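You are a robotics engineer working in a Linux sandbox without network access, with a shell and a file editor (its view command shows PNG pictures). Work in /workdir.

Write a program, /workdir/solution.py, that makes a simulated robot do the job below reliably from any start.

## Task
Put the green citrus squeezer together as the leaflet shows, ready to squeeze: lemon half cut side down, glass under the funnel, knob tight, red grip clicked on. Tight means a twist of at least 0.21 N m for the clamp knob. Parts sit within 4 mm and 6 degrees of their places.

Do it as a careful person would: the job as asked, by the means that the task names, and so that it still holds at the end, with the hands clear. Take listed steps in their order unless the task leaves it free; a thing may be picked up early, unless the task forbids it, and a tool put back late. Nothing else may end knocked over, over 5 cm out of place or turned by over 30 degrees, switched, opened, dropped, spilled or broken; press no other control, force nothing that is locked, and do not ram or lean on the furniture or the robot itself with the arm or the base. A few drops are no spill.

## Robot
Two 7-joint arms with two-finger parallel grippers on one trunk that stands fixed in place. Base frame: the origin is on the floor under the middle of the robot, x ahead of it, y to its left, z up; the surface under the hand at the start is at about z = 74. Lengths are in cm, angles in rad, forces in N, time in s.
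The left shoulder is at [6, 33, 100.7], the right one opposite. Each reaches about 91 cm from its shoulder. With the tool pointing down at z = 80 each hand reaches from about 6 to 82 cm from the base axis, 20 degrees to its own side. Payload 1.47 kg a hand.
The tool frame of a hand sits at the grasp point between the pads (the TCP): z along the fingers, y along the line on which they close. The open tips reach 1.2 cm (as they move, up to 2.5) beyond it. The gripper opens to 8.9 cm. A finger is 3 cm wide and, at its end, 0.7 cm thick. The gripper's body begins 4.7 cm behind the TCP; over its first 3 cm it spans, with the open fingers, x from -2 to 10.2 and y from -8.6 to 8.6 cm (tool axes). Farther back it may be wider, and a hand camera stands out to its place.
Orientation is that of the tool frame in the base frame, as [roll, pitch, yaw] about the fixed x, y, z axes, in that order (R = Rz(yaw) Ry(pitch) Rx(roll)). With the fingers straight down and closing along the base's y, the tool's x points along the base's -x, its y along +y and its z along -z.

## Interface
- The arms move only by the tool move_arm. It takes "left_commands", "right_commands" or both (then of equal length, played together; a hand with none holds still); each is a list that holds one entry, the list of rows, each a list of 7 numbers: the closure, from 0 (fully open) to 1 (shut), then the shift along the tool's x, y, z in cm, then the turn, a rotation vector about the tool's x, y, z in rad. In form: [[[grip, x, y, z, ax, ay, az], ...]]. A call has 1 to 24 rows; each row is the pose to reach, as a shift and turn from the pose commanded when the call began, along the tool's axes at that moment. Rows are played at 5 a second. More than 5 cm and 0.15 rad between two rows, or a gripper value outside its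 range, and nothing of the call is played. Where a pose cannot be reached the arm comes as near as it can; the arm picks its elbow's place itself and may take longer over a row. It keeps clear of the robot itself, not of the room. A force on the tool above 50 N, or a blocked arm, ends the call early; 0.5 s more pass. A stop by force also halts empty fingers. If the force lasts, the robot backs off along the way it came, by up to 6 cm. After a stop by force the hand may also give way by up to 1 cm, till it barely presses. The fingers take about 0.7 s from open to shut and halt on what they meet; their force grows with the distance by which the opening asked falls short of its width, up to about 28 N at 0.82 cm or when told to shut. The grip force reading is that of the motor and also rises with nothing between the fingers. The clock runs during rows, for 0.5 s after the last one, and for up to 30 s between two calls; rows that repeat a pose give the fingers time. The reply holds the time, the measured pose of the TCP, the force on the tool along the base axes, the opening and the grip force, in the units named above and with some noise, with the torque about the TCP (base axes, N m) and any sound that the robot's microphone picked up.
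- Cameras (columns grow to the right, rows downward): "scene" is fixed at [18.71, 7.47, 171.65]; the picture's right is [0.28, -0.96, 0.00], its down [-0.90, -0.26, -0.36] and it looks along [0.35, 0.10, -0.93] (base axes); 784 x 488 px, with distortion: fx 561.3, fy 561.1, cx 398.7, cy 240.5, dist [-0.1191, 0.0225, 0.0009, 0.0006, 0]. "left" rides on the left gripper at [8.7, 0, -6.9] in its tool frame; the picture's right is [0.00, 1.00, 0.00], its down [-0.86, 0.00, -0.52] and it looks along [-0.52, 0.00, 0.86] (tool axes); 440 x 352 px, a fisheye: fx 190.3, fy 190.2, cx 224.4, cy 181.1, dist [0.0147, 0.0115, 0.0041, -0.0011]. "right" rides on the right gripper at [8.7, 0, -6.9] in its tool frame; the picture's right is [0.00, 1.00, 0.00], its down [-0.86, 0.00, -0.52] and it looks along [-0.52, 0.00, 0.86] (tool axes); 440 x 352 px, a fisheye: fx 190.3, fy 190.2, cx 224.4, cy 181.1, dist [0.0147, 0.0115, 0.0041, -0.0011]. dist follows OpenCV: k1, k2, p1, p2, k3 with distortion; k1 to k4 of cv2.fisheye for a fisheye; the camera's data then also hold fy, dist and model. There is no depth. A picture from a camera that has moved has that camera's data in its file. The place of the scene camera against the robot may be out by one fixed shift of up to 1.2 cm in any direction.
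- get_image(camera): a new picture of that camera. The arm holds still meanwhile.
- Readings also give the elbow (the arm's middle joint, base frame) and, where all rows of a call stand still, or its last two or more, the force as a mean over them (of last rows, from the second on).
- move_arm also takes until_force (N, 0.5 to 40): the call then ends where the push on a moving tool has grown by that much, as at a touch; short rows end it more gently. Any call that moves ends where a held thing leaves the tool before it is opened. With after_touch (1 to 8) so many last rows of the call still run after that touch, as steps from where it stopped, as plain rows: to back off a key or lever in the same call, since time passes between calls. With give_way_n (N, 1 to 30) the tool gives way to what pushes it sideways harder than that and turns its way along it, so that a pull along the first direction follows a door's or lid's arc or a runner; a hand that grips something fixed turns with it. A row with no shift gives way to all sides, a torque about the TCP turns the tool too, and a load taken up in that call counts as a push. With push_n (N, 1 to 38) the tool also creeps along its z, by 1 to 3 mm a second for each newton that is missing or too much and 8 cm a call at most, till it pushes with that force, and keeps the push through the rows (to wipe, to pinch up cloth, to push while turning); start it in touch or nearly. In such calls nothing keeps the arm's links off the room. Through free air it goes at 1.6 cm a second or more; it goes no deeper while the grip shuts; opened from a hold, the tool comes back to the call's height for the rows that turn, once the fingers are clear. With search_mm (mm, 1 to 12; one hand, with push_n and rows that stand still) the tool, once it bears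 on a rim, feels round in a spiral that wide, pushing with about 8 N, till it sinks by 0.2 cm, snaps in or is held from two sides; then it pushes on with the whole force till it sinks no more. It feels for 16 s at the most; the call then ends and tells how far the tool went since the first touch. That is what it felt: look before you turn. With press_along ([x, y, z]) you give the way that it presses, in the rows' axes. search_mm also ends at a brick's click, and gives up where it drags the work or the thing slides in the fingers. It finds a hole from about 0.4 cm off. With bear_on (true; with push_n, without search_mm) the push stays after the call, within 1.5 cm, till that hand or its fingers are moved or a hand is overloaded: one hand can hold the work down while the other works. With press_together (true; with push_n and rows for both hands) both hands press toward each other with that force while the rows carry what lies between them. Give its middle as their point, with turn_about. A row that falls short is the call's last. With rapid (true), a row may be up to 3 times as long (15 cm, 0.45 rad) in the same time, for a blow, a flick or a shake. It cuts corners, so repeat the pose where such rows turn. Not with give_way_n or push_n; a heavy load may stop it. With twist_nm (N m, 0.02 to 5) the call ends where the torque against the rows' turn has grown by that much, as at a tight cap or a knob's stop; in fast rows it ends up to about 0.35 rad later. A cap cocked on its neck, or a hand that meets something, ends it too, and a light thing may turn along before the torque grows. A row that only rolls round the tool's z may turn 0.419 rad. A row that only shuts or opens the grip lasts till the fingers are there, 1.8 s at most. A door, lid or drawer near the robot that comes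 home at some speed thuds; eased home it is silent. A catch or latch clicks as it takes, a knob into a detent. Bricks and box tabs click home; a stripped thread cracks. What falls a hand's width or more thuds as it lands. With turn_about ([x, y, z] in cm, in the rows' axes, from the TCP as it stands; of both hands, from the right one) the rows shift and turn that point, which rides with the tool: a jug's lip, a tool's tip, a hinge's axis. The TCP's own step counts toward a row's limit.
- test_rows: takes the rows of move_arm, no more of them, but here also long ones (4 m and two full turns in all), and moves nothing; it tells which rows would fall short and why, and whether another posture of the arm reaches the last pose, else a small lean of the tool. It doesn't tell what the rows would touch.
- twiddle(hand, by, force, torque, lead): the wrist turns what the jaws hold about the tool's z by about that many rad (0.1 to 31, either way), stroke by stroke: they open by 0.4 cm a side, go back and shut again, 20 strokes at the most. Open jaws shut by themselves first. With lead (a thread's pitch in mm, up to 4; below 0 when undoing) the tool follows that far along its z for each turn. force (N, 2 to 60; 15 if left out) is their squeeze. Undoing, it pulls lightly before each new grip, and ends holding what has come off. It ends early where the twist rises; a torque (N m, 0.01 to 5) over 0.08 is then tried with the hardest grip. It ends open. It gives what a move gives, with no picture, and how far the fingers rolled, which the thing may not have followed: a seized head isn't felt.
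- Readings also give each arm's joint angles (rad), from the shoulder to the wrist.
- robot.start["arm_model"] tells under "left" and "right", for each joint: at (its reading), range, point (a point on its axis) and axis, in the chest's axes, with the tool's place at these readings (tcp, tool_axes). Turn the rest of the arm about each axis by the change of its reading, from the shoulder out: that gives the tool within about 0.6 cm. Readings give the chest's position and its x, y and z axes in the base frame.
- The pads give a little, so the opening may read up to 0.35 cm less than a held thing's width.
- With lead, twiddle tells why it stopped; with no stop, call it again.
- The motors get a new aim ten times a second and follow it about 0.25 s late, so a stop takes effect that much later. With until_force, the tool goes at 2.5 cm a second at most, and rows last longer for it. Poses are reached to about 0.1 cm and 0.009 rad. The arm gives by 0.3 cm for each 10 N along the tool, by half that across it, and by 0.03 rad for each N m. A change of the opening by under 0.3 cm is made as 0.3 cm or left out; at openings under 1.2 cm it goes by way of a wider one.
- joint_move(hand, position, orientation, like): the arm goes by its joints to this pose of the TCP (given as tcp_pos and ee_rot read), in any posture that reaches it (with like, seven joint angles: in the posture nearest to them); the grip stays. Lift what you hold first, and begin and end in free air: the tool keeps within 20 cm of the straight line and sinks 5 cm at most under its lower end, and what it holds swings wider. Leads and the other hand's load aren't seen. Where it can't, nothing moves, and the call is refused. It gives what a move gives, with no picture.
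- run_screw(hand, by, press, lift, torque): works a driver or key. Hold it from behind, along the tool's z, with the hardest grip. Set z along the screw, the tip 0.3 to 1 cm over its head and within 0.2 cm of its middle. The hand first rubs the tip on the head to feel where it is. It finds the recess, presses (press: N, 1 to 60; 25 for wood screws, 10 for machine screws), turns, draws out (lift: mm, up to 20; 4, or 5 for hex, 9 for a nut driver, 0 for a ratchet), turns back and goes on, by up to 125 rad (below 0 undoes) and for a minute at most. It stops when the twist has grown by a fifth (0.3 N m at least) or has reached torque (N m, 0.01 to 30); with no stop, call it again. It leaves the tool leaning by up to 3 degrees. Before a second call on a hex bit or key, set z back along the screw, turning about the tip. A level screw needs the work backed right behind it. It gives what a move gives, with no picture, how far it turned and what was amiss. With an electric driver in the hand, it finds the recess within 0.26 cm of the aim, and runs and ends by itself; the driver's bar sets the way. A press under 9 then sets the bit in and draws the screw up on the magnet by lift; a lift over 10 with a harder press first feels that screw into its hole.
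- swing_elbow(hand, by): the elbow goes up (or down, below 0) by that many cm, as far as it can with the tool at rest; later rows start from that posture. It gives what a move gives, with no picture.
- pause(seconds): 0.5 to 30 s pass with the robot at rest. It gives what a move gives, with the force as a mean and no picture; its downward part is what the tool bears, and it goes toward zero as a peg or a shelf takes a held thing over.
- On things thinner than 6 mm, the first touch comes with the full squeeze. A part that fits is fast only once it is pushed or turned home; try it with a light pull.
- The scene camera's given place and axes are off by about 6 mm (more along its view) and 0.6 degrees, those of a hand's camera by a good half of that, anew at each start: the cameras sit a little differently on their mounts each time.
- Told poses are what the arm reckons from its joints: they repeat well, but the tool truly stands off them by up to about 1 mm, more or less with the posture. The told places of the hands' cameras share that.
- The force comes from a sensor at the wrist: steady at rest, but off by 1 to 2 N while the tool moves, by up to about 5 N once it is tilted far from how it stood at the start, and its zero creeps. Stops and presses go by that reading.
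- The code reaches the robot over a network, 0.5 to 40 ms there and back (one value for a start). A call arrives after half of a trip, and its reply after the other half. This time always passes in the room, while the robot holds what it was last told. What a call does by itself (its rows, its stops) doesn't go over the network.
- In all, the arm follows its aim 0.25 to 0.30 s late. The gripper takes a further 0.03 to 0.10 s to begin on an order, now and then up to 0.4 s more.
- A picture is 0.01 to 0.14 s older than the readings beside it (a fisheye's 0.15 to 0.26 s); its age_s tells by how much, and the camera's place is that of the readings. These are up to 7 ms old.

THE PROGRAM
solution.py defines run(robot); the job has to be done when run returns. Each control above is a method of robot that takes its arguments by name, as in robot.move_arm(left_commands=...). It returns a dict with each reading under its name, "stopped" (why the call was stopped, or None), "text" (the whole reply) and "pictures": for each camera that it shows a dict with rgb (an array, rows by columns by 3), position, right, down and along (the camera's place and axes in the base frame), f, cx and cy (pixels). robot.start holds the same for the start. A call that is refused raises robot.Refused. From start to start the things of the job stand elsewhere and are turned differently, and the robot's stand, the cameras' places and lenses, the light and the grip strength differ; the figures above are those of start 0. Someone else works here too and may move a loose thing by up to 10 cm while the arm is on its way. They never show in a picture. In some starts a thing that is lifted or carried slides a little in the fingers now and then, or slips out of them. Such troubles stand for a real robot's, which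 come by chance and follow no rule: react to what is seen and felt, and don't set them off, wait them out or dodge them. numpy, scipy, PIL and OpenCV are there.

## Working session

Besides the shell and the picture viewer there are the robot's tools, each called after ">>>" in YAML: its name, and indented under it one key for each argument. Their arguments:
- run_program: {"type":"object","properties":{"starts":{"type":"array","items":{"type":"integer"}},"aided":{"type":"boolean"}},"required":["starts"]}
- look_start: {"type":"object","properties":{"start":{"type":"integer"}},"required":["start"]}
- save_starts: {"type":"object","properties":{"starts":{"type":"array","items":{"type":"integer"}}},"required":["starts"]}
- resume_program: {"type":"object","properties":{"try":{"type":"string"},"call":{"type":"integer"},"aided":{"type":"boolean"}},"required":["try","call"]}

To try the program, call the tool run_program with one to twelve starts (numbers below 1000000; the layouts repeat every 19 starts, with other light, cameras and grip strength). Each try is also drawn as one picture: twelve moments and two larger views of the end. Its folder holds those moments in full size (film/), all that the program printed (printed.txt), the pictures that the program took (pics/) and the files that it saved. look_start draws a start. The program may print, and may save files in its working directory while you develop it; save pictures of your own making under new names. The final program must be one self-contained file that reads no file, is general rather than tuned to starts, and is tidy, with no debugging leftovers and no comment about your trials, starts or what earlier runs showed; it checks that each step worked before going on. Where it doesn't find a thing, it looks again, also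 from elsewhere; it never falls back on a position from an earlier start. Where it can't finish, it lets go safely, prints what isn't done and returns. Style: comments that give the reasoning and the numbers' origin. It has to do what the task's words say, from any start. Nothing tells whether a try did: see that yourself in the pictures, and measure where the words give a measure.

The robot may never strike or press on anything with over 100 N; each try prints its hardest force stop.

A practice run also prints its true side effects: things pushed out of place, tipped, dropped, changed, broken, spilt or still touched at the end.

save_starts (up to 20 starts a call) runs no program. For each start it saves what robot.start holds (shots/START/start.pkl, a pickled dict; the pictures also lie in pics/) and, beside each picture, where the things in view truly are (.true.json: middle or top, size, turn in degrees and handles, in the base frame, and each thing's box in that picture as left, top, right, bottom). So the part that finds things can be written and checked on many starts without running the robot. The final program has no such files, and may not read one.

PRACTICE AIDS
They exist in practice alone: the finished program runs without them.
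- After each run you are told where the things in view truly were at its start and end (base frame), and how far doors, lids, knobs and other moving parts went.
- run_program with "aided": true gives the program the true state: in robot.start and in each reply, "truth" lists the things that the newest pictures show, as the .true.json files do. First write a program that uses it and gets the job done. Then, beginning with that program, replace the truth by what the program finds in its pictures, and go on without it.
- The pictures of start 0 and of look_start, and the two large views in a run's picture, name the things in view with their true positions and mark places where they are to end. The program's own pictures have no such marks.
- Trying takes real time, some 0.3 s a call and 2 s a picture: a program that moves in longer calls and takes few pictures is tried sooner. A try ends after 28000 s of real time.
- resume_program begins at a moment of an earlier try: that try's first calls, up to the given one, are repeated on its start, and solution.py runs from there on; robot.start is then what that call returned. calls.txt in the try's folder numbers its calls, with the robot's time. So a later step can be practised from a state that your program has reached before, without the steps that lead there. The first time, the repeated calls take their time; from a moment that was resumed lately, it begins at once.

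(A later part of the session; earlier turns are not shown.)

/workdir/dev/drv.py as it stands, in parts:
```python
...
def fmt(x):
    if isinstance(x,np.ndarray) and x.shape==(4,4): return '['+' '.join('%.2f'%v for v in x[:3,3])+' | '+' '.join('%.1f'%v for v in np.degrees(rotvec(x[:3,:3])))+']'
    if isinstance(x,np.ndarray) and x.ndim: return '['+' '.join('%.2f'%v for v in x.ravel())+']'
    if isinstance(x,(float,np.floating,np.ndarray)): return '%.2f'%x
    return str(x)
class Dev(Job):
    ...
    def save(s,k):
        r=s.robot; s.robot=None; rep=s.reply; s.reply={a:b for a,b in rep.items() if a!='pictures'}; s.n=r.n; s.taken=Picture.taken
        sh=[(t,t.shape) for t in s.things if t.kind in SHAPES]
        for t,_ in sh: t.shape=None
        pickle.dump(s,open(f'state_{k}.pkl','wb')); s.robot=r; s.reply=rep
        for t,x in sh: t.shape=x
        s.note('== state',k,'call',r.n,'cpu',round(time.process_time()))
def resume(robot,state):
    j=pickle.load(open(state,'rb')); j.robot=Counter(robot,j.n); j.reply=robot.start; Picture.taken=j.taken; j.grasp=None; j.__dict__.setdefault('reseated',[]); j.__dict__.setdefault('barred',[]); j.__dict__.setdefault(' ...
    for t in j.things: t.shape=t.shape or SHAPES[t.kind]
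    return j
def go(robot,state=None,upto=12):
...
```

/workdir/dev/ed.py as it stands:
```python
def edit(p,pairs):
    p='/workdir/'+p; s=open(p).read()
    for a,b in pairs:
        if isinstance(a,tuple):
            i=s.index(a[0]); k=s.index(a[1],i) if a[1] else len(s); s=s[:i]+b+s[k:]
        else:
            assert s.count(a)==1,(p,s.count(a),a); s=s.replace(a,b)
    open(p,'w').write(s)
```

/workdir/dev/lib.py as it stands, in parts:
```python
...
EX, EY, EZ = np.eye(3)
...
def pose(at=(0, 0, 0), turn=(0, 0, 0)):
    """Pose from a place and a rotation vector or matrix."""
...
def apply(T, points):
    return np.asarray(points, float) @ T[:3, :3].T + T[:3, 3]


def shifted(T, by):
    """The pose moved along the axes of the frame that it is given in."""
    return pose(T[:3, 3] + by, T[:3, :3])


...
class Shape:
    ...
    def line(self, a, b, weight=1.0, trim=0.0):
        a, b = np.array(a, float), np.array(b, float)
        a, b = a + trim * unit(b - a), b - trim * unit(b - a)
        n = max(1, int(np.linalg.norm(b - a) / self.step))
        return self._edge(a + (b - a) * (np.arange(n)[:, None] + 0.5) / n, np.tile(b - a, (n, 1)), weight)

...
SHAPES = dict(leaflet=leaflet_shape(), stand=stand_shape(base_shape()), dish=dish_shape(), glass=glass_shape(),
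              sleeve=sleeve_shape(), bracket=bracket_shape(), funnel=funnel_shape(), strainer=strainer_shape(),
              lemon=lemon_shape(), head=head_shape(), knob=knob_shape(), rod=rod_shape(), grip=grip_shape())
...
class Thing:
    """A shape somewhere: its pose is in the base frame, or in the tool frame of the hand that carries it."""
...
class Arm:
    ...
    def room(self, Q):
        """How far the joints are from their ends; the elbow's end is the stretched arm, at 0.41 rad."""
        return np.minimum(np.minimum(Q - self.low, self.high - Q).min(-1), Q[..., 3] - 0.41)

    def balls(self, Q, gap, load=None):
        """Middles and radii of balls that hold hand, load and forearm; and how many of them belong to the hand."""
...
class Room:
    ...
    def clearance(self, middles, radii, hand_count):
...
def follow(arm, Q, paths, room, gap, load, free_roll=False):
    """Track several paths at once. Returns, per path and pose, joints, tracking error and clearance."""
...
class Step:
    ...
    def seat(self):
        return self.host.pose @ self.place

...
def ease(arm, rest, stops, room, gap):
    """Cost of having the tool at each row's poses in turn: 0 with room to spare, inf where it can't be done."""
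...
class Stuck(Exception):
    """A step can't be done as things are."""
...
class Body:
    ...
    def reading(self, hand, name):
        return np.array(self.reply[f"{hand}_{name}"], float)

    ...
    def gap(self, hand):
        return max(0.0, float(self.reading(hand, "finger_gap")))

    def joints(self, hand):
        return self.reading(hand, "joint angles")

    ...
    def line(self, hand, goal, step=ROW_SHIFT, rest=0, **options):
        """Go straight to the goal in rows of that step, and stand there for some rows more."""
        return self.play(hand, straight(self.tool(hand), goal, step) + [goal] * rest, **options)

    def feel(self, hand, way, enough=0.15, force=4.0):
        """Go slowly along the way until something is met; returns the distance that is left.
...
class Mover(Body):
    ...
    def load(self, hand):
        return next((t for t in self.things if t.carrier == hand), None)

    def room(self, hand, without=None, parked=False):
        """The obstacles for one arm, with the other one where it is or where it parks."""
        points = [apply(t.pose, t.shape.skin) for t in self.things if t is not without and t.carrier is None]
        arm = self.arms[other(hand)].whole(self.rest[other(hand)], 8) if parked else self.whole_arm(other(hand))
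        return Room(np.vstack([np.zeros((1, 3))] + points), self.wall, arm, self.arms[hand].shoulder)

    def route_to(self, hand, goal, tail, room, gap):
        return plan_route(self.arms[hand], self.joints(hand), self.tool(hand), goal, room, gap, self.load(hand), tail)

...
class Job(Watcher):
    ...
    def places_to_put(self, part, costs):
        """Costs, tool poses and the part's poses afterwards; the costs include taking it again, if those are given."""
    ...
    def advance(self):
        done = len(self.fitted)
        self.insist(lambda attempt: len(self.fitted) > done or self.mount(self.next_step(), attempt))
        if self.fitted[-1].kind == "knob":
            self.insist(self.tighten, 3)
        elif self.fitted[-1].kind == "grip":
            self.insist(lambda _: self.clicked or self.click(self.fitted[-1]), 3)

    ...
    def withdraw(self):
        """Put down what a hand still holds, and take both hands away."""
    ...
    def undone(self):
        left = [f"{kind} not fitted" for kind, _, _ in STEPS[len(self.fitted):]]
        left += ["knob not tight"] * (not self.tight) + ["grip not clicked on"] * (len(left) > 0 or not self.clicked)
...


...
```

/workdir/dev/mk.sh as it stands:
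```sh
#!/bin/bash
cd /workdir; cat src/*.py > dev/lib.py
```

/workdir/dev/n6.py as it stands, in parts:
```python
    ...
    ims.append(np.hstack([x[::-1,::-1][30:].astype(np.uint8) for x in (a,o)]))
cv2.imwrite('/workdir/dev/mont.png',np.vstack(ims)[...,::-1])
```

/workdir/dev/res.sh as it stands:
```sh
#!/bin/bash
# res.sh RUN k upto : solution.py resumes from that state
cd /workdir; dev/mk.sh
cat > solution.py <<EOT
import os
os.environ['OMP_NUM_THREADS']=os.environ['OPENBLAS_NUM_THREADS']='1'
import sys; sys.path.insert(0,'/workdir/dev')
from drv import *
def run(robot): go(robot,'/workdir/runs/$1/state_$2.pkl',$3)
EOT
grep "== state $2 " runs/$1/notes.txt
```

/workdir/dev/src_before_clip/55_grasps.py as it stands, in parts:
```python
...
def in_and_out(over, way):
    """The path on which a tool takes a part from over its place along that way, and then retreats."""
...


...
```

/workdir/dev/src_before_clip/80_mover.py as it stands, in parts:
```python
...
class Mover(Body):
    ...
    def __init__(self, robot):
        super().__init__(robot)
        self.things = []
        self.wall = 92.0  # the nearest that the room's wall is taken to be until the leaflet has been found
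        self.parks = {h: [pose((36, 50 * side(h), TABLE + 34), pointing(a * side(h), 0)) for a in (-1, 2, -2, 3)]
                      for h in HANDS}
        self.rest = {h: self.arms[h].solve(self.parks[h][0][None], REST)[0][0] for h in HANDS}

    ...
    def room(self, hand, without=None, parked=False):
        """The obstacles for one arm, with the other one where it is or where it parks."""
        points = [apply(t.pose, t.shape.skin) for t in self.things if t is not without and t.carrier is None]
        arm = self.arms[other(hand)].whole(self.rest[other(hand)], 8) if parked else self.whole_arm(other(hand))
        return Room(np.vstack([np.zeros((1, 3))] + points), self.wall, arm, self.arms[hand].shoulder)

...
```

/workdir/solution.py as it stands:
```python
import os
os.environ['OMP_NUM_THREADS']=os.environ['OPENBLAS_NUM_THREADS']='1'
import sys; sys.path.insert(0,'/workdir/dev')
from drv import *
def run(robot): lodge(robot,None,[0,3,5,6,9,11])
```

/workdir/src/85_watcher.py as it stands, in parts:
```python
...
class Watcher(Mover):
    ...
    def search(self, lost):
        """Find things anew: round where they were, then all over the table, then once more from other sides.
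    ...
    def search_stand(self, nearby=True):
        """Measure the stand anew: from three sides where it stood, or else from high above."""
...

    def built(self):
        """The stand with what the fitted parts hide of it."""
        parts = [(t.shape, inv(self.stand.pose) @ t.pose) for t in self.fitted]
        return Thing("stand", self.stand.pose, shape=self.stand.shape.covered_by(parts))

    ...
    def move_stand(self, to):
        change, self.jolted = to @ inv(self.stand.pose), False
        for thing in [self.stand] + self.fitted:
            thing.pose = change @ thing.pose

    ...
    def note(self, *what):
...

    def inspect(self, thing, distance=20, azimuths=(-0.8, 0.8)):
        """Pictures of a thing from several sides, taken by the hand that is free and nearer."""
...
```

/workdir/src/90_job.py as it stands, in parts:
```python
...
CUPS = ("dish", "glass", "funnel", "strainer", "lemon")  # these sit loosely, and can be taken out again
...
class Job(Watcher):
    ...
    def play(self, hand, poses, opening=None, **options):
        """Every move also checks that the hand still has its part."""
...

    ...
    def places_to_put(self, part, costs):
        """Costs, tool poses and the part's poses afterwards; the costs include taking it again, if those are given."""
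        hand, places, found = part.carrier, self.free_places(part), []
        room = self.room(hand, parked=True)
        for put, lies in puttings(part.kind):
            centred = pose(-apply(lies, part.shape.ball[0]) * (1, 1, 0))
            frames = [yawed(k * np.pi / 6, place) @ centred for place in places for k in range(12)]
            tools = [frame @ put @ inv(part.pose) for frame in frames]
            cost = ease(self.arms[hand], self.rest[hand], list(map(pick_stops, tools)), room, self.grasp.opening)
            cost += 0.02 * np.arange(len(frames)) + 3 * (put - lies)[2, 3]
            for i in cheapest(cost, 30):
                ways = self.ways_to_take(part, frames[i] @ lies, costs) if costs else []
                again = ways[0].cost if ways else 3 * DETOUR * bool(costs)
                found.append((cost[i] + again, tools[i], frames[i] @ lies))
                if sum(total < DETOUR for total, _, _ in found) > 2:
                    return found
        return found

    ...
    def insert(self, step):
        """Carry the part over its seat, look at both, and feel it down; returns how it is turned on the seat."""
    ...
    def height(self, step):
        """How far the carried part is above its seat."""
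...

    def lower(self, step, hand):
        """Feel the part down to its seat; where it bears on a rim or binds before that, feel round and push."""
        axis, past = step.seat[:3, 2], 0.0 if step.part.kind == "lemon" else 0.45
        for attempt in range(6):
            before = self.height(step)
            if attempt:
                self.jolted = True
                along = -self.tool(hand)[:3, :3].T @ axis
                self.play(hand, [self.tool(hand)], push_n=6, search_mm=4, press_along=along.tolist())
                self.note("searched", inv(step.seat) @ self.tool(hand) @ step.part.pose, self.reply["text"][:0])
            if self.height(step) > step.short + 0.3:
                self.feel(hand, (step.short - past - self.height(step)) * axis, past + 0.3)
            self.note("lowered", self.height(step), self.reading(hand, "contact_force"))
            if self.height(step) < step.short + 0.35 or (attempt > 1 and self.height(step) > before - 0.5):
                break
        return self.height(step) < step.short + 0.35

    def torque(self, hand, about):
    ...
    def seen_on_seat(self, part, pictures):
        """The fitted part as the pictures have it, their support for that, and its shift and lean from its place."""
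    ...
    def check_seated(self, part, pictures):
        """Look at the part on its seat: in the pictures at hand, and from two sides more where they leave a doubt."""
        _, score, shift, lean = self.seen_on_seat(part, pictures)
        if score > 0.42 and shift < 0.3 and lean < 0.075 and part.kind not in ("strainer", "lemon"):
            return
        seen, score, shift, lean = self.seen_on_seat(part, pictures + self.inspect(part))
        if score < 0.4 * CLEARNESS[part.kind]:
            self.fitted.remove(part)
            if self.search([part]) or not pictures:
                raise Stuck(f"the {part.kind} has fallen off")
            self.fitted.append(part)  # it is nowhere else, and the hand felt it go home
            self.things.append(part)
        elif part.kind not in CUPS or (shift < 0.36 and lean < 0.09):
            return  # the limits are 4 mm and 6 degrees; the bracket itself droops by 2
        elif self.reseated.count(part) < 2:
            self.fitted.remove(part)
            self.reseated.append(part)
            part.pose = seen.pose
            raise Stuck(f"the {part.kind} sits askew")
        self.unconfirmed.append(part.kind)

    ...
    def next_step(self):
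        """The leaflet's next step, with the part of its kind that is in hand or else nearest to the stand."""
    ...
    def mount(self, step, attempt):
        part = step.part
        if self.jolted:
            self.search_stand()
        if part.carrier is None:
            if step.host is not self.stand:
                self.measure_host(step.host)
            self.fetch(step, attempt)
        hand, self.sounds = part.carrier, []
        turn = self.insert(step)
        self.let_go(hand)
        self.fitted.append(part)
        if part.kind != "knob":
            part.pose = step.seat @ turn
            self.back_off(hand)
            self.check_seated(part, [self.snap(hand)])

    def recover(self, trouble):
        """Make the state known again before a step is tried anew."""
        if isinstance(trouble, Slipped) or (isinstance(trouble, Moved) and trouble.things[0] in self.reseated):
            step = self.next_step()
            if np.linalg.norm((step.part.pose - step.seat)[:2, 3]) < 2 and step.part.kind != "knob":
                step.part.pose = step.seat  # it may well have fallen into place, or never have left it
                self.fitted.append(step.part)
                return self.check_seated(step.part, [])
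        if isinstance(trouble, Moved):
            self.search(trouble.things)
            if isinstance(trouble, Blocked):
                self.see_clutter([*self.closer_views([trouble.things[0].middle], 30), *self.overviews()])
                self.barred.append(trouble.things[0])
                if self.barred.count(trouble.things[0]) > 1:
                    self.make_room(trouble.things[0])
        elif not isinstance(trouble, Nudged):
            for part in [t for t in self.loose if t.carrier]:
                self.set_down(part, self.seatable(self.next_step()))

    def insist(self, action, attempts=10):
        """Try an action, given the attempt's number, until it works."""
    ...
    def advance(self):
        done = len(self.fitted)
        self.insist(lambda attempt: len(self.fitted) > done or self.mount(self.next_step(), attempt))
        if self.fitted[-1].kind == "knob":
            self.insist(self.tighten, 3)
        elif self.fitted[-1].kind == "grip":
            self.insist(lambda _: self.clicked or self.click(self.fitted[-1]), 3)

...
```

```bash
cd /workdir && export OMP_NUM_THREADS=1 OPENBLAS_NUM_THREADS=1; grep -n "CLEARNESS" src/*.py | cut -c1-190; sed -n 95,146p src/55_grasps.py; sed -n 192,216p src/55_grasps.py; dev/mk.sh; cat > dev/n8.py <<'E'
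from drv import *
j=pickle.load(open('/workdir/runs/092_start206/state_stuck.pkl','rb'))
for t in j.things: t.shape=t.shape or SHAPES[t.kind]
p=j.load('right'); print(fmt(p.pose@j.grasp.at),fmt(j.tool('right')),fmt(j.joints('right')),j.gap('right'),j.grasp.opening)
pl=j.places_to_put(p,None); room=j.room('right'); arm=j.arms['right']
print('here',room.clearance(*arm.balls(j.joints('right')[None],j.gap('right'),p)))
for c,tool,lies in pl:
    g=shifted(tool,2.5*EZ); tail=in_and_out(g,-2.5*EZ)
    print(fmt(c),fmt(tool),j.route_to('right',g,(),room,j.gap('right')) is not None,j.route_to('right',g,tail,room,j.gap('right')) is not None)
    path=j.route_to('right',g,(),room,j.gap('right'))
    if path:
        J,_,_=follow(arm,j.joints('right')[None],[path],room,j.gap('right'),p)
        a,e,f=follow(arm,J[0,-1:],[tail],room,j.gap('right'),None); print(fmt(e),fmt(f),fmt(arm.room(a)))
E
cd dev && python3 n8.py
```

```text
src/30_parts.py:179:CLEARNESS = defaultdict(lambda: 1.0, glass=0.65)  # the glass's edges get that share of the others' support
src/45_top.py:320:            if score > (0.3 if cut_up else 0.25) * CLEARNESS[part.kind]:
src/45_top.py:326:        to_beat = 1.2 * support(flat, pictures, others)[0] if flat else 0.45 * CLEARNESS[kind]
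src/45_top.py:327:        if score > 0.25 * CLEARNESS[kind] and support(part, pictures, others)[0] > to_beat:
src/90_job.py:113:            if measure_afloat(seen, [picture], others) > max(1.25 * score, 0.5 * CLEARNESS[part.kind]):
src/90_job.py:117:        if score < 0.4 * CLEARNESS[part.kind]:
src/90_job.py:514:        if score < 0.4 * CLEARNESS[part.kind]:
    """The turn of the lying rod about the upright through the place where it is held."""
    lying = LYING["rod"]
    return inv(lying) @ turned_about(lying, apply(lying, (0, 0, ROD_HOLD)), EZ * angle)


ROUND = [yawed(k * np.pi / 12) for k in range(24)]


def pick_turns(kind, at, anyhow):
    """The turns that leave a part as it was where it lies, each with the wider opening that it needs."""
    if kind == "rod":  # too far off to be taken square, it is taken askew and swings into line as the jaws shut
        return [(rod_skew(a), 4 * abs(a)) for a in (0, -0.4, 0.4, -0.75, 0.75)]
    if on_end(at) or anyhow:
        turns = ROUND if kind in ROUND_KINDS else ROUND[::3] if kind == "knob" else ROUND[:1]
    else:
        turns = ROUND[:1] + [end_for_end("sleeve")] * (kind == "sleeve")
    return [(turn, 0) for turn in turns]


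# Flat parts fall onto their bottoms from a lean: the radius there, and angles short of those at which they balance.
LEANS = dict(lemon=(2.44, [52]), dish=(2.7, [66, 72]), strainer=(3.07, [66, 72]))


def puttings(kind):
    """How a part can be put down, the best way first: its pose as it is let go of, and as it then lies.

    Where the fingers stand out beyond the part, it falls the last cm.
    """
    (usual, *fallen), (radius, leans) = rests(kind), LEANS.get(kind, (0, []))
    leaning = [turned_about(usual, sign * radius * EX, sign * np.radians(lean) * EY)
               for lean, sign in product(leans, (1, -1))]
    ways = [(at, usual) for at in [usual] + leaning] + [(at, at) for at in fallen]
    return [(shifted(put, height * EZ), lies) for put, lies in ways for height in (0.3, 1.2)]


def run_lengths(cycle):
    """For each entry of a closed ring of flags, how many set ones stand in an unbroken row with it."""
    labels = ndimage.label(np.tile(cycle, 3))[0]
    return np.bincount(labels)[labels][len(cycle):-len(cycle)] * cycle


SEAT_TURNS = dict(bracket=ROUND[:1], head=ROUND[:1])

# How far above its seat a part is when it begins to mate, and when the fingers can take it no farther:
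# they don't fit into the strainer beside the lemon, and the knob stops on the first thread.
LEAD_IN = dict(dish=0.45, glass=1.3, funnel=3.4, strainer=0.8, lemon=1.5, knob=STUD_TOP - SHOULDER,
               rod=ROD_DEPTH, grip=GRIP_DEPTH)
STOP_SHORT = dict(lemon=1.47, strainer=0.1, knob=0.7, grip=0.2)
HOVER = 6.5  # from this far back the open fingers clear the part that they are to take
RETREAT = 5.0  # and from this far back one that they have let go of


        keep = (error < 0.08) & (slack > 0.05)
        alive, Q, total, slack = alive[keep], Q[keep], total[keep], slack[keep]
        if not len(alive):
            return cost
        clear = room.clearance(*arm.balls(Q, gap))
        here = 3 * ((1 - np.minimum(slack / 0.6, 1)) ** 2 + (slack < 0.09) + (1 - np.minimum(clear / 1.2, 1)) ** 2)
        total = np.maximum(total, here + 0.04 * ((Q - rest)[:, :6] ** 2).sum(1))
        alive, Q, total = alive[clear > 0.05], Q[clear > 0.05], total[clear > 0.05]
        if not len(alive):
            return cost
    cost[alive] = total
    return cost


def cheapest(costs, count):
    """The indices of so many of the lowest costs, without those of what can't be done."""
    return [i for i in np.argsort(costs)[:count] if np.isfinite(costs[i])]


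def apply_each(poses, point):
    return poses[:, :3, :3] @ np.array(point, float) + poses[:, :3, 3]


def pick_stops(tool):
    return [tool, backed(tool, HOVER), shifted(tool, 4 * EZ)]
[-0.07 -0.00 -0.71 | -0.1 1.6 0.2] [35.97 -49.98 107.98 | 85.9 -157.9 -0.0] [-0.17 -0.47 -0.27 2.15 -0.12 1.45 1.76] 4.68 7.06
here [3.]
1.10 [47.94 -10.00 75.97 | -0.3 178.4 -0.1] True False
[0.00 0.00 0.00] [-0.40 3.00 3.00] [0.30 0.33 0.35]
1.15 [48.00 -10.06 75.97 | -126.7 126.2 1.7] True False
[0.00 0.00 0.00] [-0.40 3.00 3.00] [0.93 0.94 0.94]
1.17 [48.03 -10.05 75.97 | -155.3 89.3 2.1] True False
[0.00 0.00 0.00] [-0.40 3.00 3.00] [0.95 0.95 0.96]
```

```bash
cd /workdir && cp -r src dev/src_before_rod && cat > /tmp/e1.py <<'E'
import sys; sys.path.insert(0,'/workdir/dev')
from ed import edit
edit('src/90_job.py',[
('''            cost = ease(self.arms[hand], self.rest[hand], list(map(pick_stops, tools)), room, self.grasp.opening)
''','''            cost = np.max([ease(self.arms[hand], self.rest[hand], list(map(pick_stops, tools)), room, gap)
                           for gap in (self.gap(hand), self.grasp.opening)], 0)  # the tips draw back as they open
'''),
('''        """Feel the part down to its seat; where it bears on a rim or binds before that, feel round and push."""
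        axis, past = step.seat[:3, 2], 0.0 if step.part.kind == "lemon" else 0.45
        for attempt in range(6):
            before = self.height(step)
            if attempt:
                self.jolted = True
                along = -self.tool(hand)[:3, :3].T @ axis
                self.play(hand, [self.tool(hand)], push_n=6, search_mm=4, press_along=along.tolist())
                self.note("searched", inv(step.seat) @ self.tool(hand) @ step.part.pose, self.reply["text"][:0])
            if self.height(step) > step.short + 0.3:
                self.feel(hand, (step.short - past - self.height(step)) * axis, past + 0.3)
            self.note("lowered", self.height(step), self.reading(hand, "contact_force"))
            if self.height(step) < step.short + 0.35 or (attempt > 1 and self.height(step) > before - 0.5):
                break
        return self.height(step) < step.short + 0.35
''','''        """Feel the part down to its seat. Where it stops before that, push; where that doesn't move it, feel round.

        Feeling round is kept for a part that bears on a rim: one that has slid home would drag the stand along.
        """
        axis, past, stalls = step.seat[:3, 2], 0.0 if step.part.kind == "lemon" else 0.45, 0
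        for attempt in range(12):
            if attempt:
                self.jolted, before, along = True, self.height(step), -self.tool(hand)[:3, :3].T @ axis
                how = dict(push_n=6, search_mm=4) if stalls else dict(push_n=7)
                self.play(hand, [self.tool(hand)], press_along=along.tolist(), **how)
                stalls = stalls + 1 if self.height(step) > before - 0.4 else 0
                self.note("searched" if len(how) > 1 else "pushed", inv(step.seat) @ self.tool(hand) @ step.part.pose, self.reading(hand, "contact_force"))
            if not stalls and self.height(step) > step.short + 0.3:
                self.feel(hand, (step.short - past - self.height(step)) * axis, past + 0.3)
            self.note("lowered", self.height(step), self.reading(hand, "contact_force"))
            if self.height(step) < step.short + 0.35 or stalls > 2:
                break
        return -1 < self.height(step) - step.short < 0.35  # any deeper, it has passed its seat by
'''),
('''            return
        seen, score, shift, lean = self.seen_on_seat(part, pictures + self.inspect(part))
        if score < 0.4 * CLEARNESS[part.kind]:
            self.fitted.remove(part)
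            if self.search([part]) or not pictures:
                raise Stuck(f"the {part.kind} has fallen off")
            self.fitted.append(part)  # it is nowhere else, and the hand felt it go home
            self.things.append(part)
''','''            return
        self.follow_stand()
        seen, score, shift, lean = self.seen_on_seat(part, pictures + self.inspect(part))
        if score < (0.3 if part.kind == "rod" else 0.4) * CLEARNESS[part.kind]:  # the polished rod mirrors the room
            self.fitted.remove(part)
            self.shunned = [Thing(part.kind, part.pose)] * (part.kind not in CUPS)
            if self.search([part]) or not pictures:
                raise Stuck(f"the {part.kind} has fallen off")
            self.fitted.append(part)  # it is nowhere else, and the hand felt it go home
            self.things.append(part)
'''),
('''        if self.jolted:
            self.search_stand()
        if part.carrier is None:''','''        self.follow_stand()
        if part.carrier is None:'''),
('''        hand, self.sounds = part.carrier, []
''','''        hand, self.sounds, self.shunned = part.carrier, [], []
'''),
('''        if isinstance(trouble, Slipped) or (isinstance(trouble, Moved) and trouble.things[0] in self.reseated):
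''','''        if type(trouble) is Moved and self.shunned and trouble.things[0].kind == self.shunned[0].kind:
            part = trouble.things[0]  # what was taken for it may have been its own image, cast on the table's plane
            part.pose = self.shunned.pop().pose
            self.fitted.append(part)
            return self.check_seated(part, [])
        if isinstance(trouble, Slipped) or (isinstance(trouble, Moved) and trouble.things[0] in self.reseated):
'''),
('''        self.insist(lambda attempt: len(self.fitted) > done or self.mount(self.next_step(), attempt))
''','''        self.insist(lambda attempt: len(self.fitted) > done or self.mount(self.next_step(), attempt))
        self.shunned = []
'''),
])
edit('src/80_mover.py',[
('''        self.things = []
''','''        self.things = []
        self.shunned = []  # a part that a look has missed on its seat is kept clear of until it is in hand again
'''),
('''        points = [apply(t.pose, t.shape.skin) for t in self.things if t is not without and t.carrier is None]
''','''        things = [t for t in self.things + self.shunned if t is not without and t.carrier is None]
        points = [apply(t.pose, t.shape.skin) for t in things]
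''')])
edit('src/85_watcher.py',[
('''    def built(self):''','''    def follow_stand(self):
        """Measure the stand if it may have been nudged; where that took a look from high above, once more."""
        for _ in range(2):
            if self.jolted:
                self.search_stand()

    def built(self):'''),
('''        for thing in [self.stand] + self.fitted:
''','''        for thing in [self.stand] + self.fitted + self.shunned:
''')])
E
python3 /tmp/e1.py && sed -n '/def measure(/,/^def /p' src/40_vision.py; grep -n "def on_table" -A6 src/40_vision.py; grep -h "restand" runs/0[7-9]*/notes.txt | awk '{print $5,$6}' | sort -k2 -n | head -20 | tr '\n' ';'
```

```text
def measure(unknown, pictures, others):
    """Find a thing within its doubt; returns the support for the pose that it then has."""
    hunt(unknown, pictures, others)
    hunt(unknown, pictures, others, 0.3)
    polish([unknown], pictures, others)
    return support(unknown.thing, pictures, others)[0]


def may_lean(thing):
264:def on_table(thing, shift, turn):
265-    """The doubt of a thing that rests on the table: the told heights are good to about 1 mm."""
266-    if may_lean(thing):
267-        return afloat(thing, shift, turn)
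268-    return Unknown(thing, (shift, shift, 0.04, 0, 0, 0 if spins(thing.kind, thing.pose) else turn))
269-
270-
3 0.04;3 0.05;3 0.05;3 0.05;3 0.05;3 0.05;3 0.05;3 0.05;3 0.09;3 0.09;3 0.10;3 0.10;3 0.10;3 0.10;3 0.11;3 0.11;3 0.44;3 0.46;3 0.56;3 0.59;
```

```bash
cd /workdir && sed -i "s/j.__dict__.setdefault('vain_searches',0)/j.__dict__.setdefault('vain_searches',0); j.__dict__.setdefault('shunned',[])/" dev/drv.py && cat >> dev/drv.py <<'E'
class Dragger(Dev):
    """runs the spiral with the rod already home, as the old lower() could"""
    once=True
    def lower(s,step,hand):
        ok=super().lower(step,hand)
        if s.once:
            s.once=False; s.jolted=True
            s.line(hand,shifted(s.tool(hand),1.2*step.seat[:3,1]),0.2,rest=2); s.note('DRAGGED',inv(step.seat)@s.tool(hand)@step.part.pose)
        return ok
class Misser(Dev):
    """lets the part go outside its seat and believes it home"""
    once=True
    def lower(s,step,hand):
        if s.once: s.once=False; return True
        return super().lower(step,hand)
class Blind(Dev):
    """misses the part on its seat twice"""
    blind=2
    def seen_on_seat(s,part,pictures):
        seen,score,shift,lean=super().seen_on_seat(part,pictures)
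        if s.blind: s.blind-=1; score=0.1
        return seen,score,shift,lean
def as_class(robot,state,cls,upto=12):
    j=resume(robot,state); j.__class__=cls
    pickle.dump(pickle.load(open(os.path.dirname(state)+'/start.pkl','rb')),open('start.pkl','wb'))
    try:
        for k in range(len(j.fitted),upto):
            j.tag=f'{k}{STEPS[k][0]}'; j.advance(); j.save(k+1)
        j.withdraw(); print('DONE' if not j.undone() else j.undone()[:2],j.reply['clock'])
    except Stuck as e: print('STUCK',j.tag,j.robot.n,e); j.withdraw()
    except Exception: print('CRASH',j.tag,j.robot.n,traceback.format_exc()[-700:])
E
cat > dev/cls.sh <<'E'
#!/bin/bash
cd /workdir; dev/res.sh $1 $2 12; sed -i "s/go(robot,\(.*\),12)/as_class(robot,\1,$3,${4:-12})/" solution.py; tail -1 solution.py
E
chmod +x dev/cls.sh; dev/cls.sh 092_start207 10 Dev
```

```text
 776 p163   1862 == state 10 call 776 cpu 245
def run(robot): as_class(robot,'/workdir/runs/092_start207/state_10.pkl',Dev,12)
```

>>> resume_program:
  try: "092_start207"
  call: 776
  aided: true

```text
start 207: the program ran to its end; ended at 2070 s after 86 calls; force stops 0; side effects: none; picture: runs/093_start207/film.png
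truly, at the start (base frame, cm): squeezer stand middle [54.9, 0.3, 85.8], turned -91.0 degrees; drip dish middle [45.2, 17.7, 74.7], turned -160.0 degrees; juice glass middle [44.5, 35.8, 76.8], turned -108.0 degrees; spacer sleeve middle [44.3, -10.2, 76.4], turned 16.0 degrees; spacer sleeve middle [35.4, 2.4, 76.4], turned -128.0 degrees; funnel bracket middle [64.7, 29.9, 74.9], turned 16.0 degrees; juice funnel middle [63.3, 13.7, 76.2], turned 37.0 degrees; round strainer middle [35.6, -32.1, 74.8], turned 101.0 degrees; small lemon half middle [64.6, -11.4, 75.7], turned 93.0 degrees; squeezer head middle [46.2, -25.1, 78.1], turned -163.0 degrees; lever rod middle [71.3, -28.1, 74.7], turned 104.0 degrees; clamp knob middle [52.2, -13.3, 75.0], turned -111.0 degrees; lever grip middle [58.4, -17.7, 75.2], turned 31.0 degrees; citrus squeezer leaflet middle [86.1, 4.2, 87.3], turned -86.0 degrees; crank knob middle [41.2, 45.5, 75.6], turned -90.0 degrees
truly, at the end (base frame, cm): squeezer stand middle [54.9, 0.3, 85.8], turned -90.0 degrees; drip dish middle [53.3, 0.3, 76.1], turned -89.0 degrees; juice glass middle [53.4, 0.4, 78.5], turned 150.0 degrees; spacer sleeve middle [59.6, 0.3, 87.8], turned 21.0 degrees; funnel bracket middle [55.2, 0.3, 84.5], turned -91.0 degrees; juice funnel middle [53.5, 0.4, 84.4], turned 96.0 degrees; round strainer middle [53.5, 0.5, 86.7], turned -96.0 degrees; small lemon half middle [53.5, 0.4, 87.8], turned 102.0 degrees; squeezer head middle [55.7, -0.2, 94.3], turned -91.0 degrees; lever rod middle [57.2, -2.7, 101.0], turned 87.0 degrees; clamp knob middle [59.6, 0.3, 97.2], turned 1.0 degrees; lever grip middle [59.5, -2.8, 106.8], turned -95.0 degrees; mill paddle middle [40.2, 56.0, 78.7], turned -90.0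 degrees; crank knob middle [41.2, 45.5, 75.6], turned -90.0 degrees; thumb nut middle [50.2, 52.0, 74.6], turned -90.0 degrees; crown nut middle [50.2, 45.5, 74.8], turned -90.0 degrees
DONE 2070.3
```

```bash
cd /workdir; grep -v "near\|hold\|hover" runs/093_start207/notes.txt | cut -c1-200 | head -50
```

```text
 785 p166   1889 restand 3 0.62 [0.07 -0.11 0.00]
 793 p168   1916 host head 2 0.49 [0.06 0.04 0.03 | 0.4 0.1 -0.4]
 797 p168   1936 reach rod right 8 11 [70.63 -29.54 83.06] tilt 0.09 cost 0.28
 798 p169   1936        true-mine [-0.24 -0.08 -0.01] yaw 104.0 tilt 92
 802 p169   1945 closed rod 0.99 28.00
 806 p171   1948        true-mine [-0.03 0.03 0.01] yaw 102.0 tilt 92
 810 p172   1961        true-mine [0.02 -0.06 -0.10] yaw 91.0 tilt 20
 810 p172   1961 stand 0.00 0.00 0.00 [0.00 0.00 0.00]
 813 p172   1966      >> move_arm {'stopped': "stopped in row 16 (right hand): the force on the tool changed by as much as was asked; the commanded pose now lies on the row's line, as far along as the
 813 p172   1966 lowered 0.00 [-1.00 2.30 1.00]
 816 p173   1969 seated 1 0.58 [0.19 0.21 -0.07] 0.00
 816 p173   1969        true-mine [0.17 -0.04 -0.17] yaw 87.0 tilt 22 | stand true-mine [-0.10 -0.02 -0.29] yaw -90.0 tilt 0
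 816 p173   1969 == state 11 call 816 cpu 4
 822 p175   1983 host rod 2 0.63 [0.10 -0.03 -0.04 | 1.3 -0.4 -3.8]
 826 p176   1996        true-mine [-0.08 -0.22 0.02] yaw 31.0 tilt 90
 826 p176   1996 ends right 0 31.39
 829 p176   2010 reach grip right 23 9 [58.43 -17.01 83.34] tilt 0.41 cost 0.24
 830 p177   2010        true-mine [-0.00 -0.00 0.08] yaw 31.0 tilt 90
 834 p177   2018 closed grip 2.35 28.20
 838 p179   2021        true-mine [-0.02 0.14 0.07] yaw -179.0 tilt 90
 841 p180   2027        true-mine [0.11 -0.18 0.15] yaw -95.0 tilt 22
 841 p180   2027 stand 0.00 0.00 0.00 [0.00 0.00 0.00]
 844 p180   2033 lowered -0.15 [-1.20 1.50 2.80]
 847 p181   2036 seated 1 0.83 [0.05 0.07 -0.11] 0.00
 847 p181   2036        true-mine [0.15 -0.16 -0.02] yaw -95.0 tilt 22 | stand true-mine [-0.10 -0.02 -0.29] yaw -90.0 tilt 0
 851 p181   2051      >> move_arm {'stopped': "stopped in row 10 (right hand): the force on the tool changed by as much as was asked; the commanded pose now lies on the row's line, as far along as the
 852 p181   2052      >> move_arm {'stopped': "stopped in row 3 (right hand): the force on the tool changed by as much as was asked; the commanded pose now lies on the row's line, as far along as the 
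 852 p181   2052 press 0.47 [0.01 1.11 8.68 | 104.1 104.1 -37.9] []
 853 p181   2053 press 3.51 [-0.01 1.20 8.66 | 104.0 103.8 -38.0] []
 854 p181   2054 press 5.45 [-0.02 1.20 8.65 | 103.8 103.8 -37.9] []
 855 p181   2055 press 8.14 [-0.03 1.25 8.64 | 103.8 103.5 -37.9] []
 856 p181   2056 press 9.20 [-0.02 1.28 8.62 | 103.8 103.5 -37.9] []
 857 p181   2057 press 12.27 [-0.04 1.36 8.60 | 103.7 103.3 -38.0] []
 858 p181   2058 press 14.34 [-0.03 1.41 8.58 | 103.6 103.1 -38.0] []
 859 p181   2059      >> move_arm {'heard': 'snap'}
 859 p181   2059 press 15.87 [-0.02 1.44 8.50 | 103.5 103.0 -38.1] ['snap']
 860 p181   2060 == state 12 call 860 cpu 7
```

```bash
cd /workdir && cat >> dev/drv.py <<'E'
class Off(Dev):
    off=(0,0.25,0)
    def lower(s,step,hand):
        if step.part.kind in ('rod','grip'): s.line(hand,shifted(s.tool(hand),step.seat[:3,:3]@s.off),rest=1)
        return super().lower(step,hand)
class Off2(Off): off=(-0.3,-0.15,0)
class Off3(Off): off=(0.45,0.1,0)
E
dev/cls.sh 092_start207 10 Off
```

```text
 776 p163   1862 == state 10 call 776 cpu 245
def run(robot): as_class(robot,'/workdir/runs/092_start207/state_10.pkl',Off,12)
```

>>> resume_program:
  try: "092_start207"
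  call: 776
  aided: true

```text
start 207: the program ran to its end; ended at 2141 s after 113 calls; force stops 0; side effects: none; picture: runs/094_start207/film.png
truly, at the start (base frame, cm): squeezer stand middle [54.9, 0.3, 85.8], turned -91.0 degrees; drip dish middle [45.2, 17.7, 74.7], turned -160.0 degrees; juice glass middle [44.5, 35.8, 76.8], turned -108.0 degrees; spacer sleeve middle [44.3, -10.2, 76.4], turned 16.0 degrees; spacer sleeve middle [35.4, 2.4, 76.4], turned -128.0 degrees; funnel bracket middle [64.7, 29.9, 74.9], turned 16.0 degrees; juice funnel middle [63.3, 13.7, 76.2], turned 37.0 degrees; round strainer middle [35.6, -32.1, 74.8], turned 101.0 degrees; small lemon half middle [64.6, -11.4, 75.7], turned 93.0 degrees; squeezer head middle [46.2, -25.1, 78.1], turned -163.0 degrees; lever rod middle [71.3, -28.1, 74.7], turned 104.0 degrees; clamp knob middle [52.2, -13.3, 75.0], turned -111.0 degrees; lever grip middle [58.4, -17.7, 75.2], turned 31.0 degrees; citrus squeezer leaflet middle [86.1, 4.2, 87.3], turned -86.0 degrees; crank knob middle [41.2, 45.5, 75.6], turned -90.0 degrees
truly, at the end (base frame, cm): squeezer stand middle [54.9, 0.3, 85.8], turned -90.0 degrees; drip dish middle [53.3, 0.3, 76.1], turned -89.0 degrees; juice glass middle [53.4, 0.4, 78.5], turned 150.0 degrees; spacer sleeve middle [59.6, 0.3, 87.8], turned 21.0 degrees; funnel bracket middle [55.2, 0.3, 84.5], turned -91.0 degrees; juice funnel middle [53.5, 0.4, 84.4], turned 96.0 degrees; round strainer middle [53.5, 0.5, 86.7], turned -96.0 degrees; small lemon half middle [53.5, 0.4, 87.8], turned 102.0 degrees; squeezer head middle [55.7, -0.2, 94.3], turned -91.0 degrees; lever rod middle [57.2, -2.7, 101.0], turned 87.0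 degrees; clamp knob middle [59.6, 0.3, 97.2], turned 1.0 degrees; lever grip middle [59.5, -2.8, 106.8], turned -87.0 degrees; mill paddle middle [40.2, 56.0, 78.7], turned -90.0 degrees; crank knob middle [41.2, 45.5, 75.6], turned -90.0 degrees; thumb nut middle [50.2, 52.0, 74.6], turned -90.0 degrees; crown nut middle [50.2, 45.5, 74.8], turned -90.0 degrees
DONE 2141.2
```

```bash
cd /workdir; grep -E "lowered|pushed|searched|seated|TROUBLE|restand|first touch|stand true" runs/094_start207/notes.txt | cut -c1-200 | head -50
```

```text
 785 p166   1889 restand 3 0.62 [0.09 -0.13 0.00]
 815 p172   1964 lowered 2.11 [-1.50 1.40 1.00]
 816 p172   1964 pushed [-0.08 0.29 2.11 | -0.2 0.3 -90.3] [-1.20 1.40 4.00]
 816 p172   1964 lowered 2.11 [-1.20 1.40 4.00]
 817 p172   1970      >> move_arm {'stopped': 'stopped in row 1 (right hand): it sank and bears again, or is held from two sides; the commanded pose is now the measured one', 'the right tool went sinc
 817 p172   1970 searched [-0.02 -0.02 -0.09 | -0.7 0.2 -90.3] [-2.30 1.90 1.60]
 817 p172   1970 lowered -0.09 [-2.30 1.90 1.60]
 820 p173   1973 seated 1 0.58 [0.22 0.26 -0.07] 0.00
 829 p176   2000 restand 3 0.70 [-0.06 0.15 0.00]
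 837 p178   2024 seated 3 0.59 [0.19 -0.12 -0.13] 0.00
 837 p178   2024        true-mine [0.20 -0.23 -0.17] yaw 87.0 tilt 22 | stand true-mine [-0.05 -0.16 -0.26] yaw -90.0 tilt 0
 869 p185   2097 lowered 2.44 [-2.00 2.00 1.00]
 870 p185   2098 pushed [0.00 0.21 2.43 | 0.2 -0.2 0.2] [-0.40 1.60 4.90]
 870 p185   2098 lowered 2.43 [-0.40 1.60 4.90]
 871 p185   2104      >> move_arm {'stopped': 'stopped in row 1 (right hand): it sank and bears again, or is held from two sides; the commanded pose is now the measured one', 'the right tool went sinc
 871 p185   2104 searched [0.07 0.02 -0.01 | 0.5 1.0 -0.6] [-1.90 1.90 1.80]
 871 p185   2104 lowered -0.01 [-1.90 1.90 1.80]
 874 p186   2106 seated 1 0.81 [0.00 0.05 -0.02] 0.00
 874 p186   2106        true-mine [0.08 -0.14 0.09] yaw -87.0 tilt 22 | stand true-mine [-0.05 -0.16 -0.26] yaw -90.0 tilt 0
```

```bash
cd /workdir && cat >> dev/drv.py <<'E'
class Early(Dragger):
    cut=0
    def lower(s,step,hand):
        s.cut=1; return super().lower(step,hand)
    def feel(s,hand,way,*a,**k):
        if s.cut: s.cut=0; way=way*0.33
        return super().feel(hand,way,*a,**k)
E
dev/cls.sh 092_start207 10 Early 11
```

```text
 776 p163   1862 == state 10 call 776 cpu 245
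def run(robot): as_class(robot,'/workdir/runs/092_start207/state_10.pkl',Early,11)
```

>>> resume_program:
  try: "092_start207"
  call: 776
  aided: true

```text
start 207: the program ran to its end; ended at 2042 s after 62 calls; force stops 0; side effects: none; picture: runs/095_start207/film.png
truly, at the start (base frame, cm): squeezer stand middle [54.9, 0.3, 85.8], turned -91.0 degrees; drip dish middle [45.2, 17.7, 74.7], turned -160.0 degrees; juice glass middle [44.5, 35.8, 76.8], turned -108.0 degrees; spacer sleeve middle [44.3, -10.2, 76.4], turned 16.0 degrees; spacer sleeve middle [35.4, 2.4, 76.4], turned -128.0 degrees; funnel bracket middle [64.7, 29.9, 74.9], turned 16.0 degrees; juice funnel middle [63.3, 13.7, 76.2], turned 37.0 degrees; round strainer middle [35.6, -32.1, 74.8], turned 101.0 degrees; small lemon half middle [64.6, -11.4, 75.7], turned 93.0 degrees; squeezer head middle [46.2, -25.1, 78.1], turned -163.0 degrees; lever rod middle [71.3, -28.1, 74.7], turned 104.0 degrees; clamp knob middle [52.2, -13.3, 75.0], turned -111.0 degrees; lever grip middle [58.4, -17.7, 75.2], turned 31.0 degrees; citrus squeezer leaflet middle [86.1, 4.2, 87.3], turned -86.0 degrees; crank knob middle [41.2, 45.5, 75.6], turned -90.0 degrees
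truly, at the end (base frame, cm): squeezer stand middle [55.2, 0.0, 85.8], turned -94.0 degrees; drip dish middle [53.5, 0.1, 76.1], turned -92.0 degrees; juice glass middle [53.7, 0.1, 78.5], turned 146.0 degrees; spacer sleeve middle [59.9, -0.3, 81.2], turned -27.0 degrees; spacer sleeve middle [59.8, -0.4, 87.8], turned 18.0 degrees; funnel bracket middle [55.5, -0.1, 84.5], turned -94.0 degrees; juice funnel middle [53.7, 0.1, 84.4], turned 92.0 degrees; round strainer middle [53.7, 0.1, 86.7], turned -100.0 degrees; small lemon half middle [53.7, 0.1, 87.8], turned 97.0 degrees; squeezer head middle [55.9, -0.6, 94.3], turned -94.0 degrees; lever rod middle [57.2, -3.2, 101.0], turned 77.0 degrees; clamp knob middle [59.8, -0.4, 97.2], turned -2.0 degrees; lever grip middle [58.4, -17.7, 75.2], turned 31.0 degrees; mill paddle middle [40.2, 56.0, 78.7], turned -90.0 degrees; crank knob middle [41.2, 45.5, 75.6], turned -90.0 degrees; thumb nut middle [50.2, 52.0, 74.6], turned -90.0 degrees
['grip not fitted', 'grip not clicked on'] 2042.2
```

```bash
cd /workdir; grep -E "lowered|pushed|searched|seated|TROUBLE|restand|DRAG|stand true" runs/095_start207/notes.txt | cut -c1-200 | head -50
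```

```text
 785 p166   1889 restand 3 0.61 [0.09 -0.13 0.00]
 813 p172   1962 lowered 1.60 [-1.90 0.90 0.10]
 814 p172   1963 pushed [-0.03 0.03 1.41 | -0.1 -0.2 -90.1] [-3.30 0.70 0.60]
 814 p172   1963 lowered 1.41 [-3.30 0.70 0.60]
 815 p172   1976 searched [-0.05 1.01 -0.07 | -1.5 0.0 -91.9] [1.50 7.40 4.30]
 815 p172   1976 lowered -0.07 [1.50 7.40 4.30]
 816 p172   1979 DRAGGED [0.01 2.20 -0.09 | -1.5 -0.1 -91.9]
 819 p173   1982 seated 1 0.50 [0.21 -0.23 -0.06] 0.00
 828 p176   2008 restand 3 0.71 [0.19 -0.24 -0.06]
 836 p178   2032 seated 3 0.57 [0.13 -0.16 -0.18] 0.00
 836 p178   2032        true-mine [0.12 -0.28 -0.26] yaw 77.0 tilt 21 | stand true-mine [0.00 -0.06 -0.29] yaw -94.0 tilt 0
```

```bash
cd /workdir && cat > /tmp/e2.py <<'E'
import sys; sys.path.insert(0,'/workdir/dev')
from ed import edit
edit('src/90_job.py',[
('''                how = dict(push_n=6, search_mm=4) if stalls else dict(push_n=7)
                self.play(hand, [self.tool(hand)], press_along=along.tolist(), **how)
''','''                rows, how = (1, dict(search_mm=4)) if stalls else (16, {})  # a push creeps about 2 mm a row
                self.play(hand, [self.tool(hand)] * rows, push_n=6 if stalls else 7, press_along=along.tolist(), **how)
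'''),('''"searched" if len(how) > 1 else''','''"searched" if how else''')])
E
python3 /tmp/e2.py; cat >> dev/drv.py <<'E'
class Early2(Blind):
    cut=0
    def lower(s,step,hand):
        s.cut=1
        if step.part.kind=='grip': s.cut=0; s.line(hand,shifted(s.tool(hand),step.seat[:3,:3]@(-0.3,-0.1,0)),rest=1)
        return super().lower(step,hand)
    def feel(s,hand,way,*a,**k):
        if s.cut: s.cut=0; way=way*0.33
        return super().feel(hand,way,*a,**k)
E
dev/cls.sh 092_start207 10 Early2 12
```

```text
 776 p163   1862 == state 10 call 776 cpu 245
def run(robot): as_class(robot,'/workdir/runs/092_start207/state_10.pkl',Early2,12)
```

>>> resume_program:
  try: "092_start207"
  call: 776
  aided: true

```text
start 207: the program ran to its end; ended at 2587 s after 256 calls; force stops 0; side effects: none; picture: runs/096_start207/film.png
truly, at the start (base frame, cm): squeezer stand middle [54.9, 0.3, 85.8], turned -91.0 degrees; drip dish middle [45.2, 17.7, 74.7], turned -160.0 degrees; juice glass middle [44.5, 35.8, 76.8], turned -108.0 degrees; spacer sleeve middle [44.3, -10.2, 76.4], turned 16.0 degrees; spacer sleeve middle [35.4, 2.4, 76.4], turned -128.0 degrees; funnel bracket middle [64.7, 29.9, 74.9], turned 16.0 degrees; juice funnel middle [63.3, 13.7, 76.2], turned 37.0 degrees; round strainer middle [35.6, -32.1, 74.8], turned 101.0 degrees; small lemon half middle [64.6, -11.4, 75.7], turned 93.0 degrees; squeezer head middle [46.2, -25.1, 78.1], turned -163.0 degrees; lever rod middle [71.3, -28.1, 74.7], turned 104.0 degrees; clamp knob middle [52.2, -13.3, 75.0], turned -111.0 degrees; lever grip middle [58.4, -17.7, 75.2], turned 31.0 degrees; citrus squeezer leaflet middle [86.1, 4.2, 87.3], turned -86.0 degrees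; crank knob middle [41.2, 45.5, 75.6], turned -90.0 degrees
truly, at the end (base frame, cm): squeezer stand middle [54.9, 0.3, 85.8], turned -90.0 degrees; drip dish middle [53.3, 0.3, 76.1], turned -89.0 degrees; juice glass middle [53.4, 0.4, 78.5], turned 150.0 degrees; spacer sleeve middle [59.6, 0.3, 81.2], turned -24.0 degrees; spacer sleeve middle [59.6, 0.3, 87.8], turned 21.0 degrees; funnel bracket middle [55.2, 0.3, 84.5], turned -91.0 degrees; juice funnel middle [53.5, 0.4, 84.4], turned 96.0 degrees; round strainer middle [53.5, 0.5, 86.7], turned -96.0 degrees; small lemon half middle [53.5, 0.4, 87.8], turned 102.0 degrees; squeezer head middle [55.7, -0.2, 94.3], turned -91.0 degrees; lever rod middle [57.2, -2.7, 101.0], turned 109.0 degrees; clamp knob middle [59.6, 0.3, 97.2], turned 1.0 degrees; lever grip middle [59.5, -2.8, 106.8], turned 112.0 degrees; mill paddle middle [40.2, 56.0, 78.7], turned -90.0 degrees; crank knob middle [41.2, 45.5, 75.6], turned -90.0 degrees; thumb nut middle [50.2, 52.0, 74.6], turned -90.0 degrees
915 11grip the grip doesn't go home None []
962 11grip the grip doesn't go home None []
['rod not seen to sit right'] 2587.2
```

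```bash
cd /workdir; grep -E "lowered|pushed|searched|seated|TROUBLE|restand|DRAG|stand true|reach|hover" runs/096_start207/notes.txt | cut -c1-200 | head -50
```

```text
 785 p166   1889 restand 3 0.62 [0.08 -0.13 0.00]
 797 p168   1934 reach rod right 8 11 [70.60 -29.63 83.13] tilt 0.09 cost 0.28
 798 p169   1934 hover rod 0.74 [-0.01 0.16 0.34 | -2.9 -0.0 -0.1] [0.50 0.56]
 813 p172   1962 lowered 1.63 [-2.10 1.10 -0.20]
 814 p172   1965 pushed [0.01 -0.03 -0.13 | -0.8 -0.5 -90.1] [0.10 0.80 8.30]
 814 p172   1965 lowered -0.13 [0.10 0.80 8.30]
 817 p173   1969 seated 1 0.55 [0.22 0.14 -0.09] 0.00
 826 p176   1995 restand 3 0.69 [-0.05 0.15 -0.00]
 834 p178   2020 seated 3 0.56 [0.21 -0.16 -0.15] 0.00
 880 p194   2155        true-mine [0.21 -0.27 -0.20] yaw 89.0 tilt 22 | stand true-mine [-0.06 -0.15 -0.27] yaw -90.0 tilt 0
 891 p197   2199 hover grip 0.62 [0.05 0.05 0.06 | -0.1 -0.0 0.0] [0.62]
 894 p197   2213 reach grip right 23 9 [58.39 -17.01 83.34] tilt 0.31 cost 0.24
 895 p198   2213 hover grip 0.83 [0.05 0.12 -0.23 | 0.1 -0.0 -0.0] [0.83]
 911 p201   2235 lowered 2.32 [-1.80 0.90 1.30]
 912 p201   2239 pushed [-0.34 -0.05 2.30 | -0.4 -0.5 0.3] [0.00 1.30 7.30]
 912 p201   2239 lowered 2.30 [0.00 1.30 7.30]
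 913 p201   2256 searched [-0.37 -0.12 2.29 | -0.3 -0.5 -0.1] [0.00 1.00 5.70]
 913 p201   2256 lowered 2.29 [0.00 1.00 5.70]
 914 p201   2272 searched [-0.47 -0.22 2.31 | -0.4 -0.1 -0.0] [0.10 1.40 5.50]
 914 p201   2272 lowered 2.31 [0.10 1.40 5.50]
 915 p201   2274 TROUBLE the grip doesn't go home None []
 928 p204   2311 restand 3 0.68 [-0.02 0.02 0.00]
 938 p207   2340 hover grip 0.65 [0.02 -0.16 0.43 | 0.1 0.0 0.0] [0.65]
 941 p207   2355 reach grip right 23 10 [52.97 -16.24 83.28] tilt 0.03 cost 0.24
 942 p208   2355 hover grip 0.79 [0.06 0.02 -0.30 | -0.4 -0.0 0.0] [0.79]
 958 p211   2379 lowered 2.36 [-2.10 1.60 1.10]
 959 p211   2383 pushed [-0.33 -0.07 2.36 | -0.3 -0.5 -15.2] [-0.10 1.80 7.60]
 959 p211   2383 lowered 2.36 [-0.10 1.80 7.60]
 960 p211   2399 searched [-0.39 -0.16 2.37 | -0.3 -0.5 -15.3] [-0.70 1.20 6.00]
 960 p211   2399 lowered 2.37 [-0.70 1.20 6.00]
 961 p211   2416 searched [-0.44 -0.18 2.37 | -0.3 -0.4 -15.4] [-0.30 1.20 5.10]
 961 p211   2416 lowered 2.37 [-0.30 1.20 5.10]
 962 p211   2418 TROUBLE the grip doesn't go home None []
 975 p214   2455 restand 3 0.69 [-0.00 -0.01 0.00]
 985 p217   2484 hover grip 0.65 [0.01 -0.18 0.28 | 0.8 0.0 0.0] [0.65]
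 991 p217   2509 reach grip left 8 10 [52.85 -16.16 83.26] tilt 0.40 cost 0.35
 992 p218   2509 hover grip 0.56 [0.01 -0.03 0.04 | 0.9 0.0 0.0] [0.56]
1009 p221   2545 lowered 0.26 [-1.30 0.50 2.30]
1012 p222   2548 seated 1 0.68 [0.21 -0.31 0.25] 0.00
1018 p224   2562 seated 3 0.62 [0.18 -0.09 0.17] 0.00
1018 p224   2562        true-mine [0.14 -0.19 0.03] yaw 112.0 tilt 22 | stand true-mine [-0.04 -0.16 -0.25] yaw -90.0 tilt 0
```

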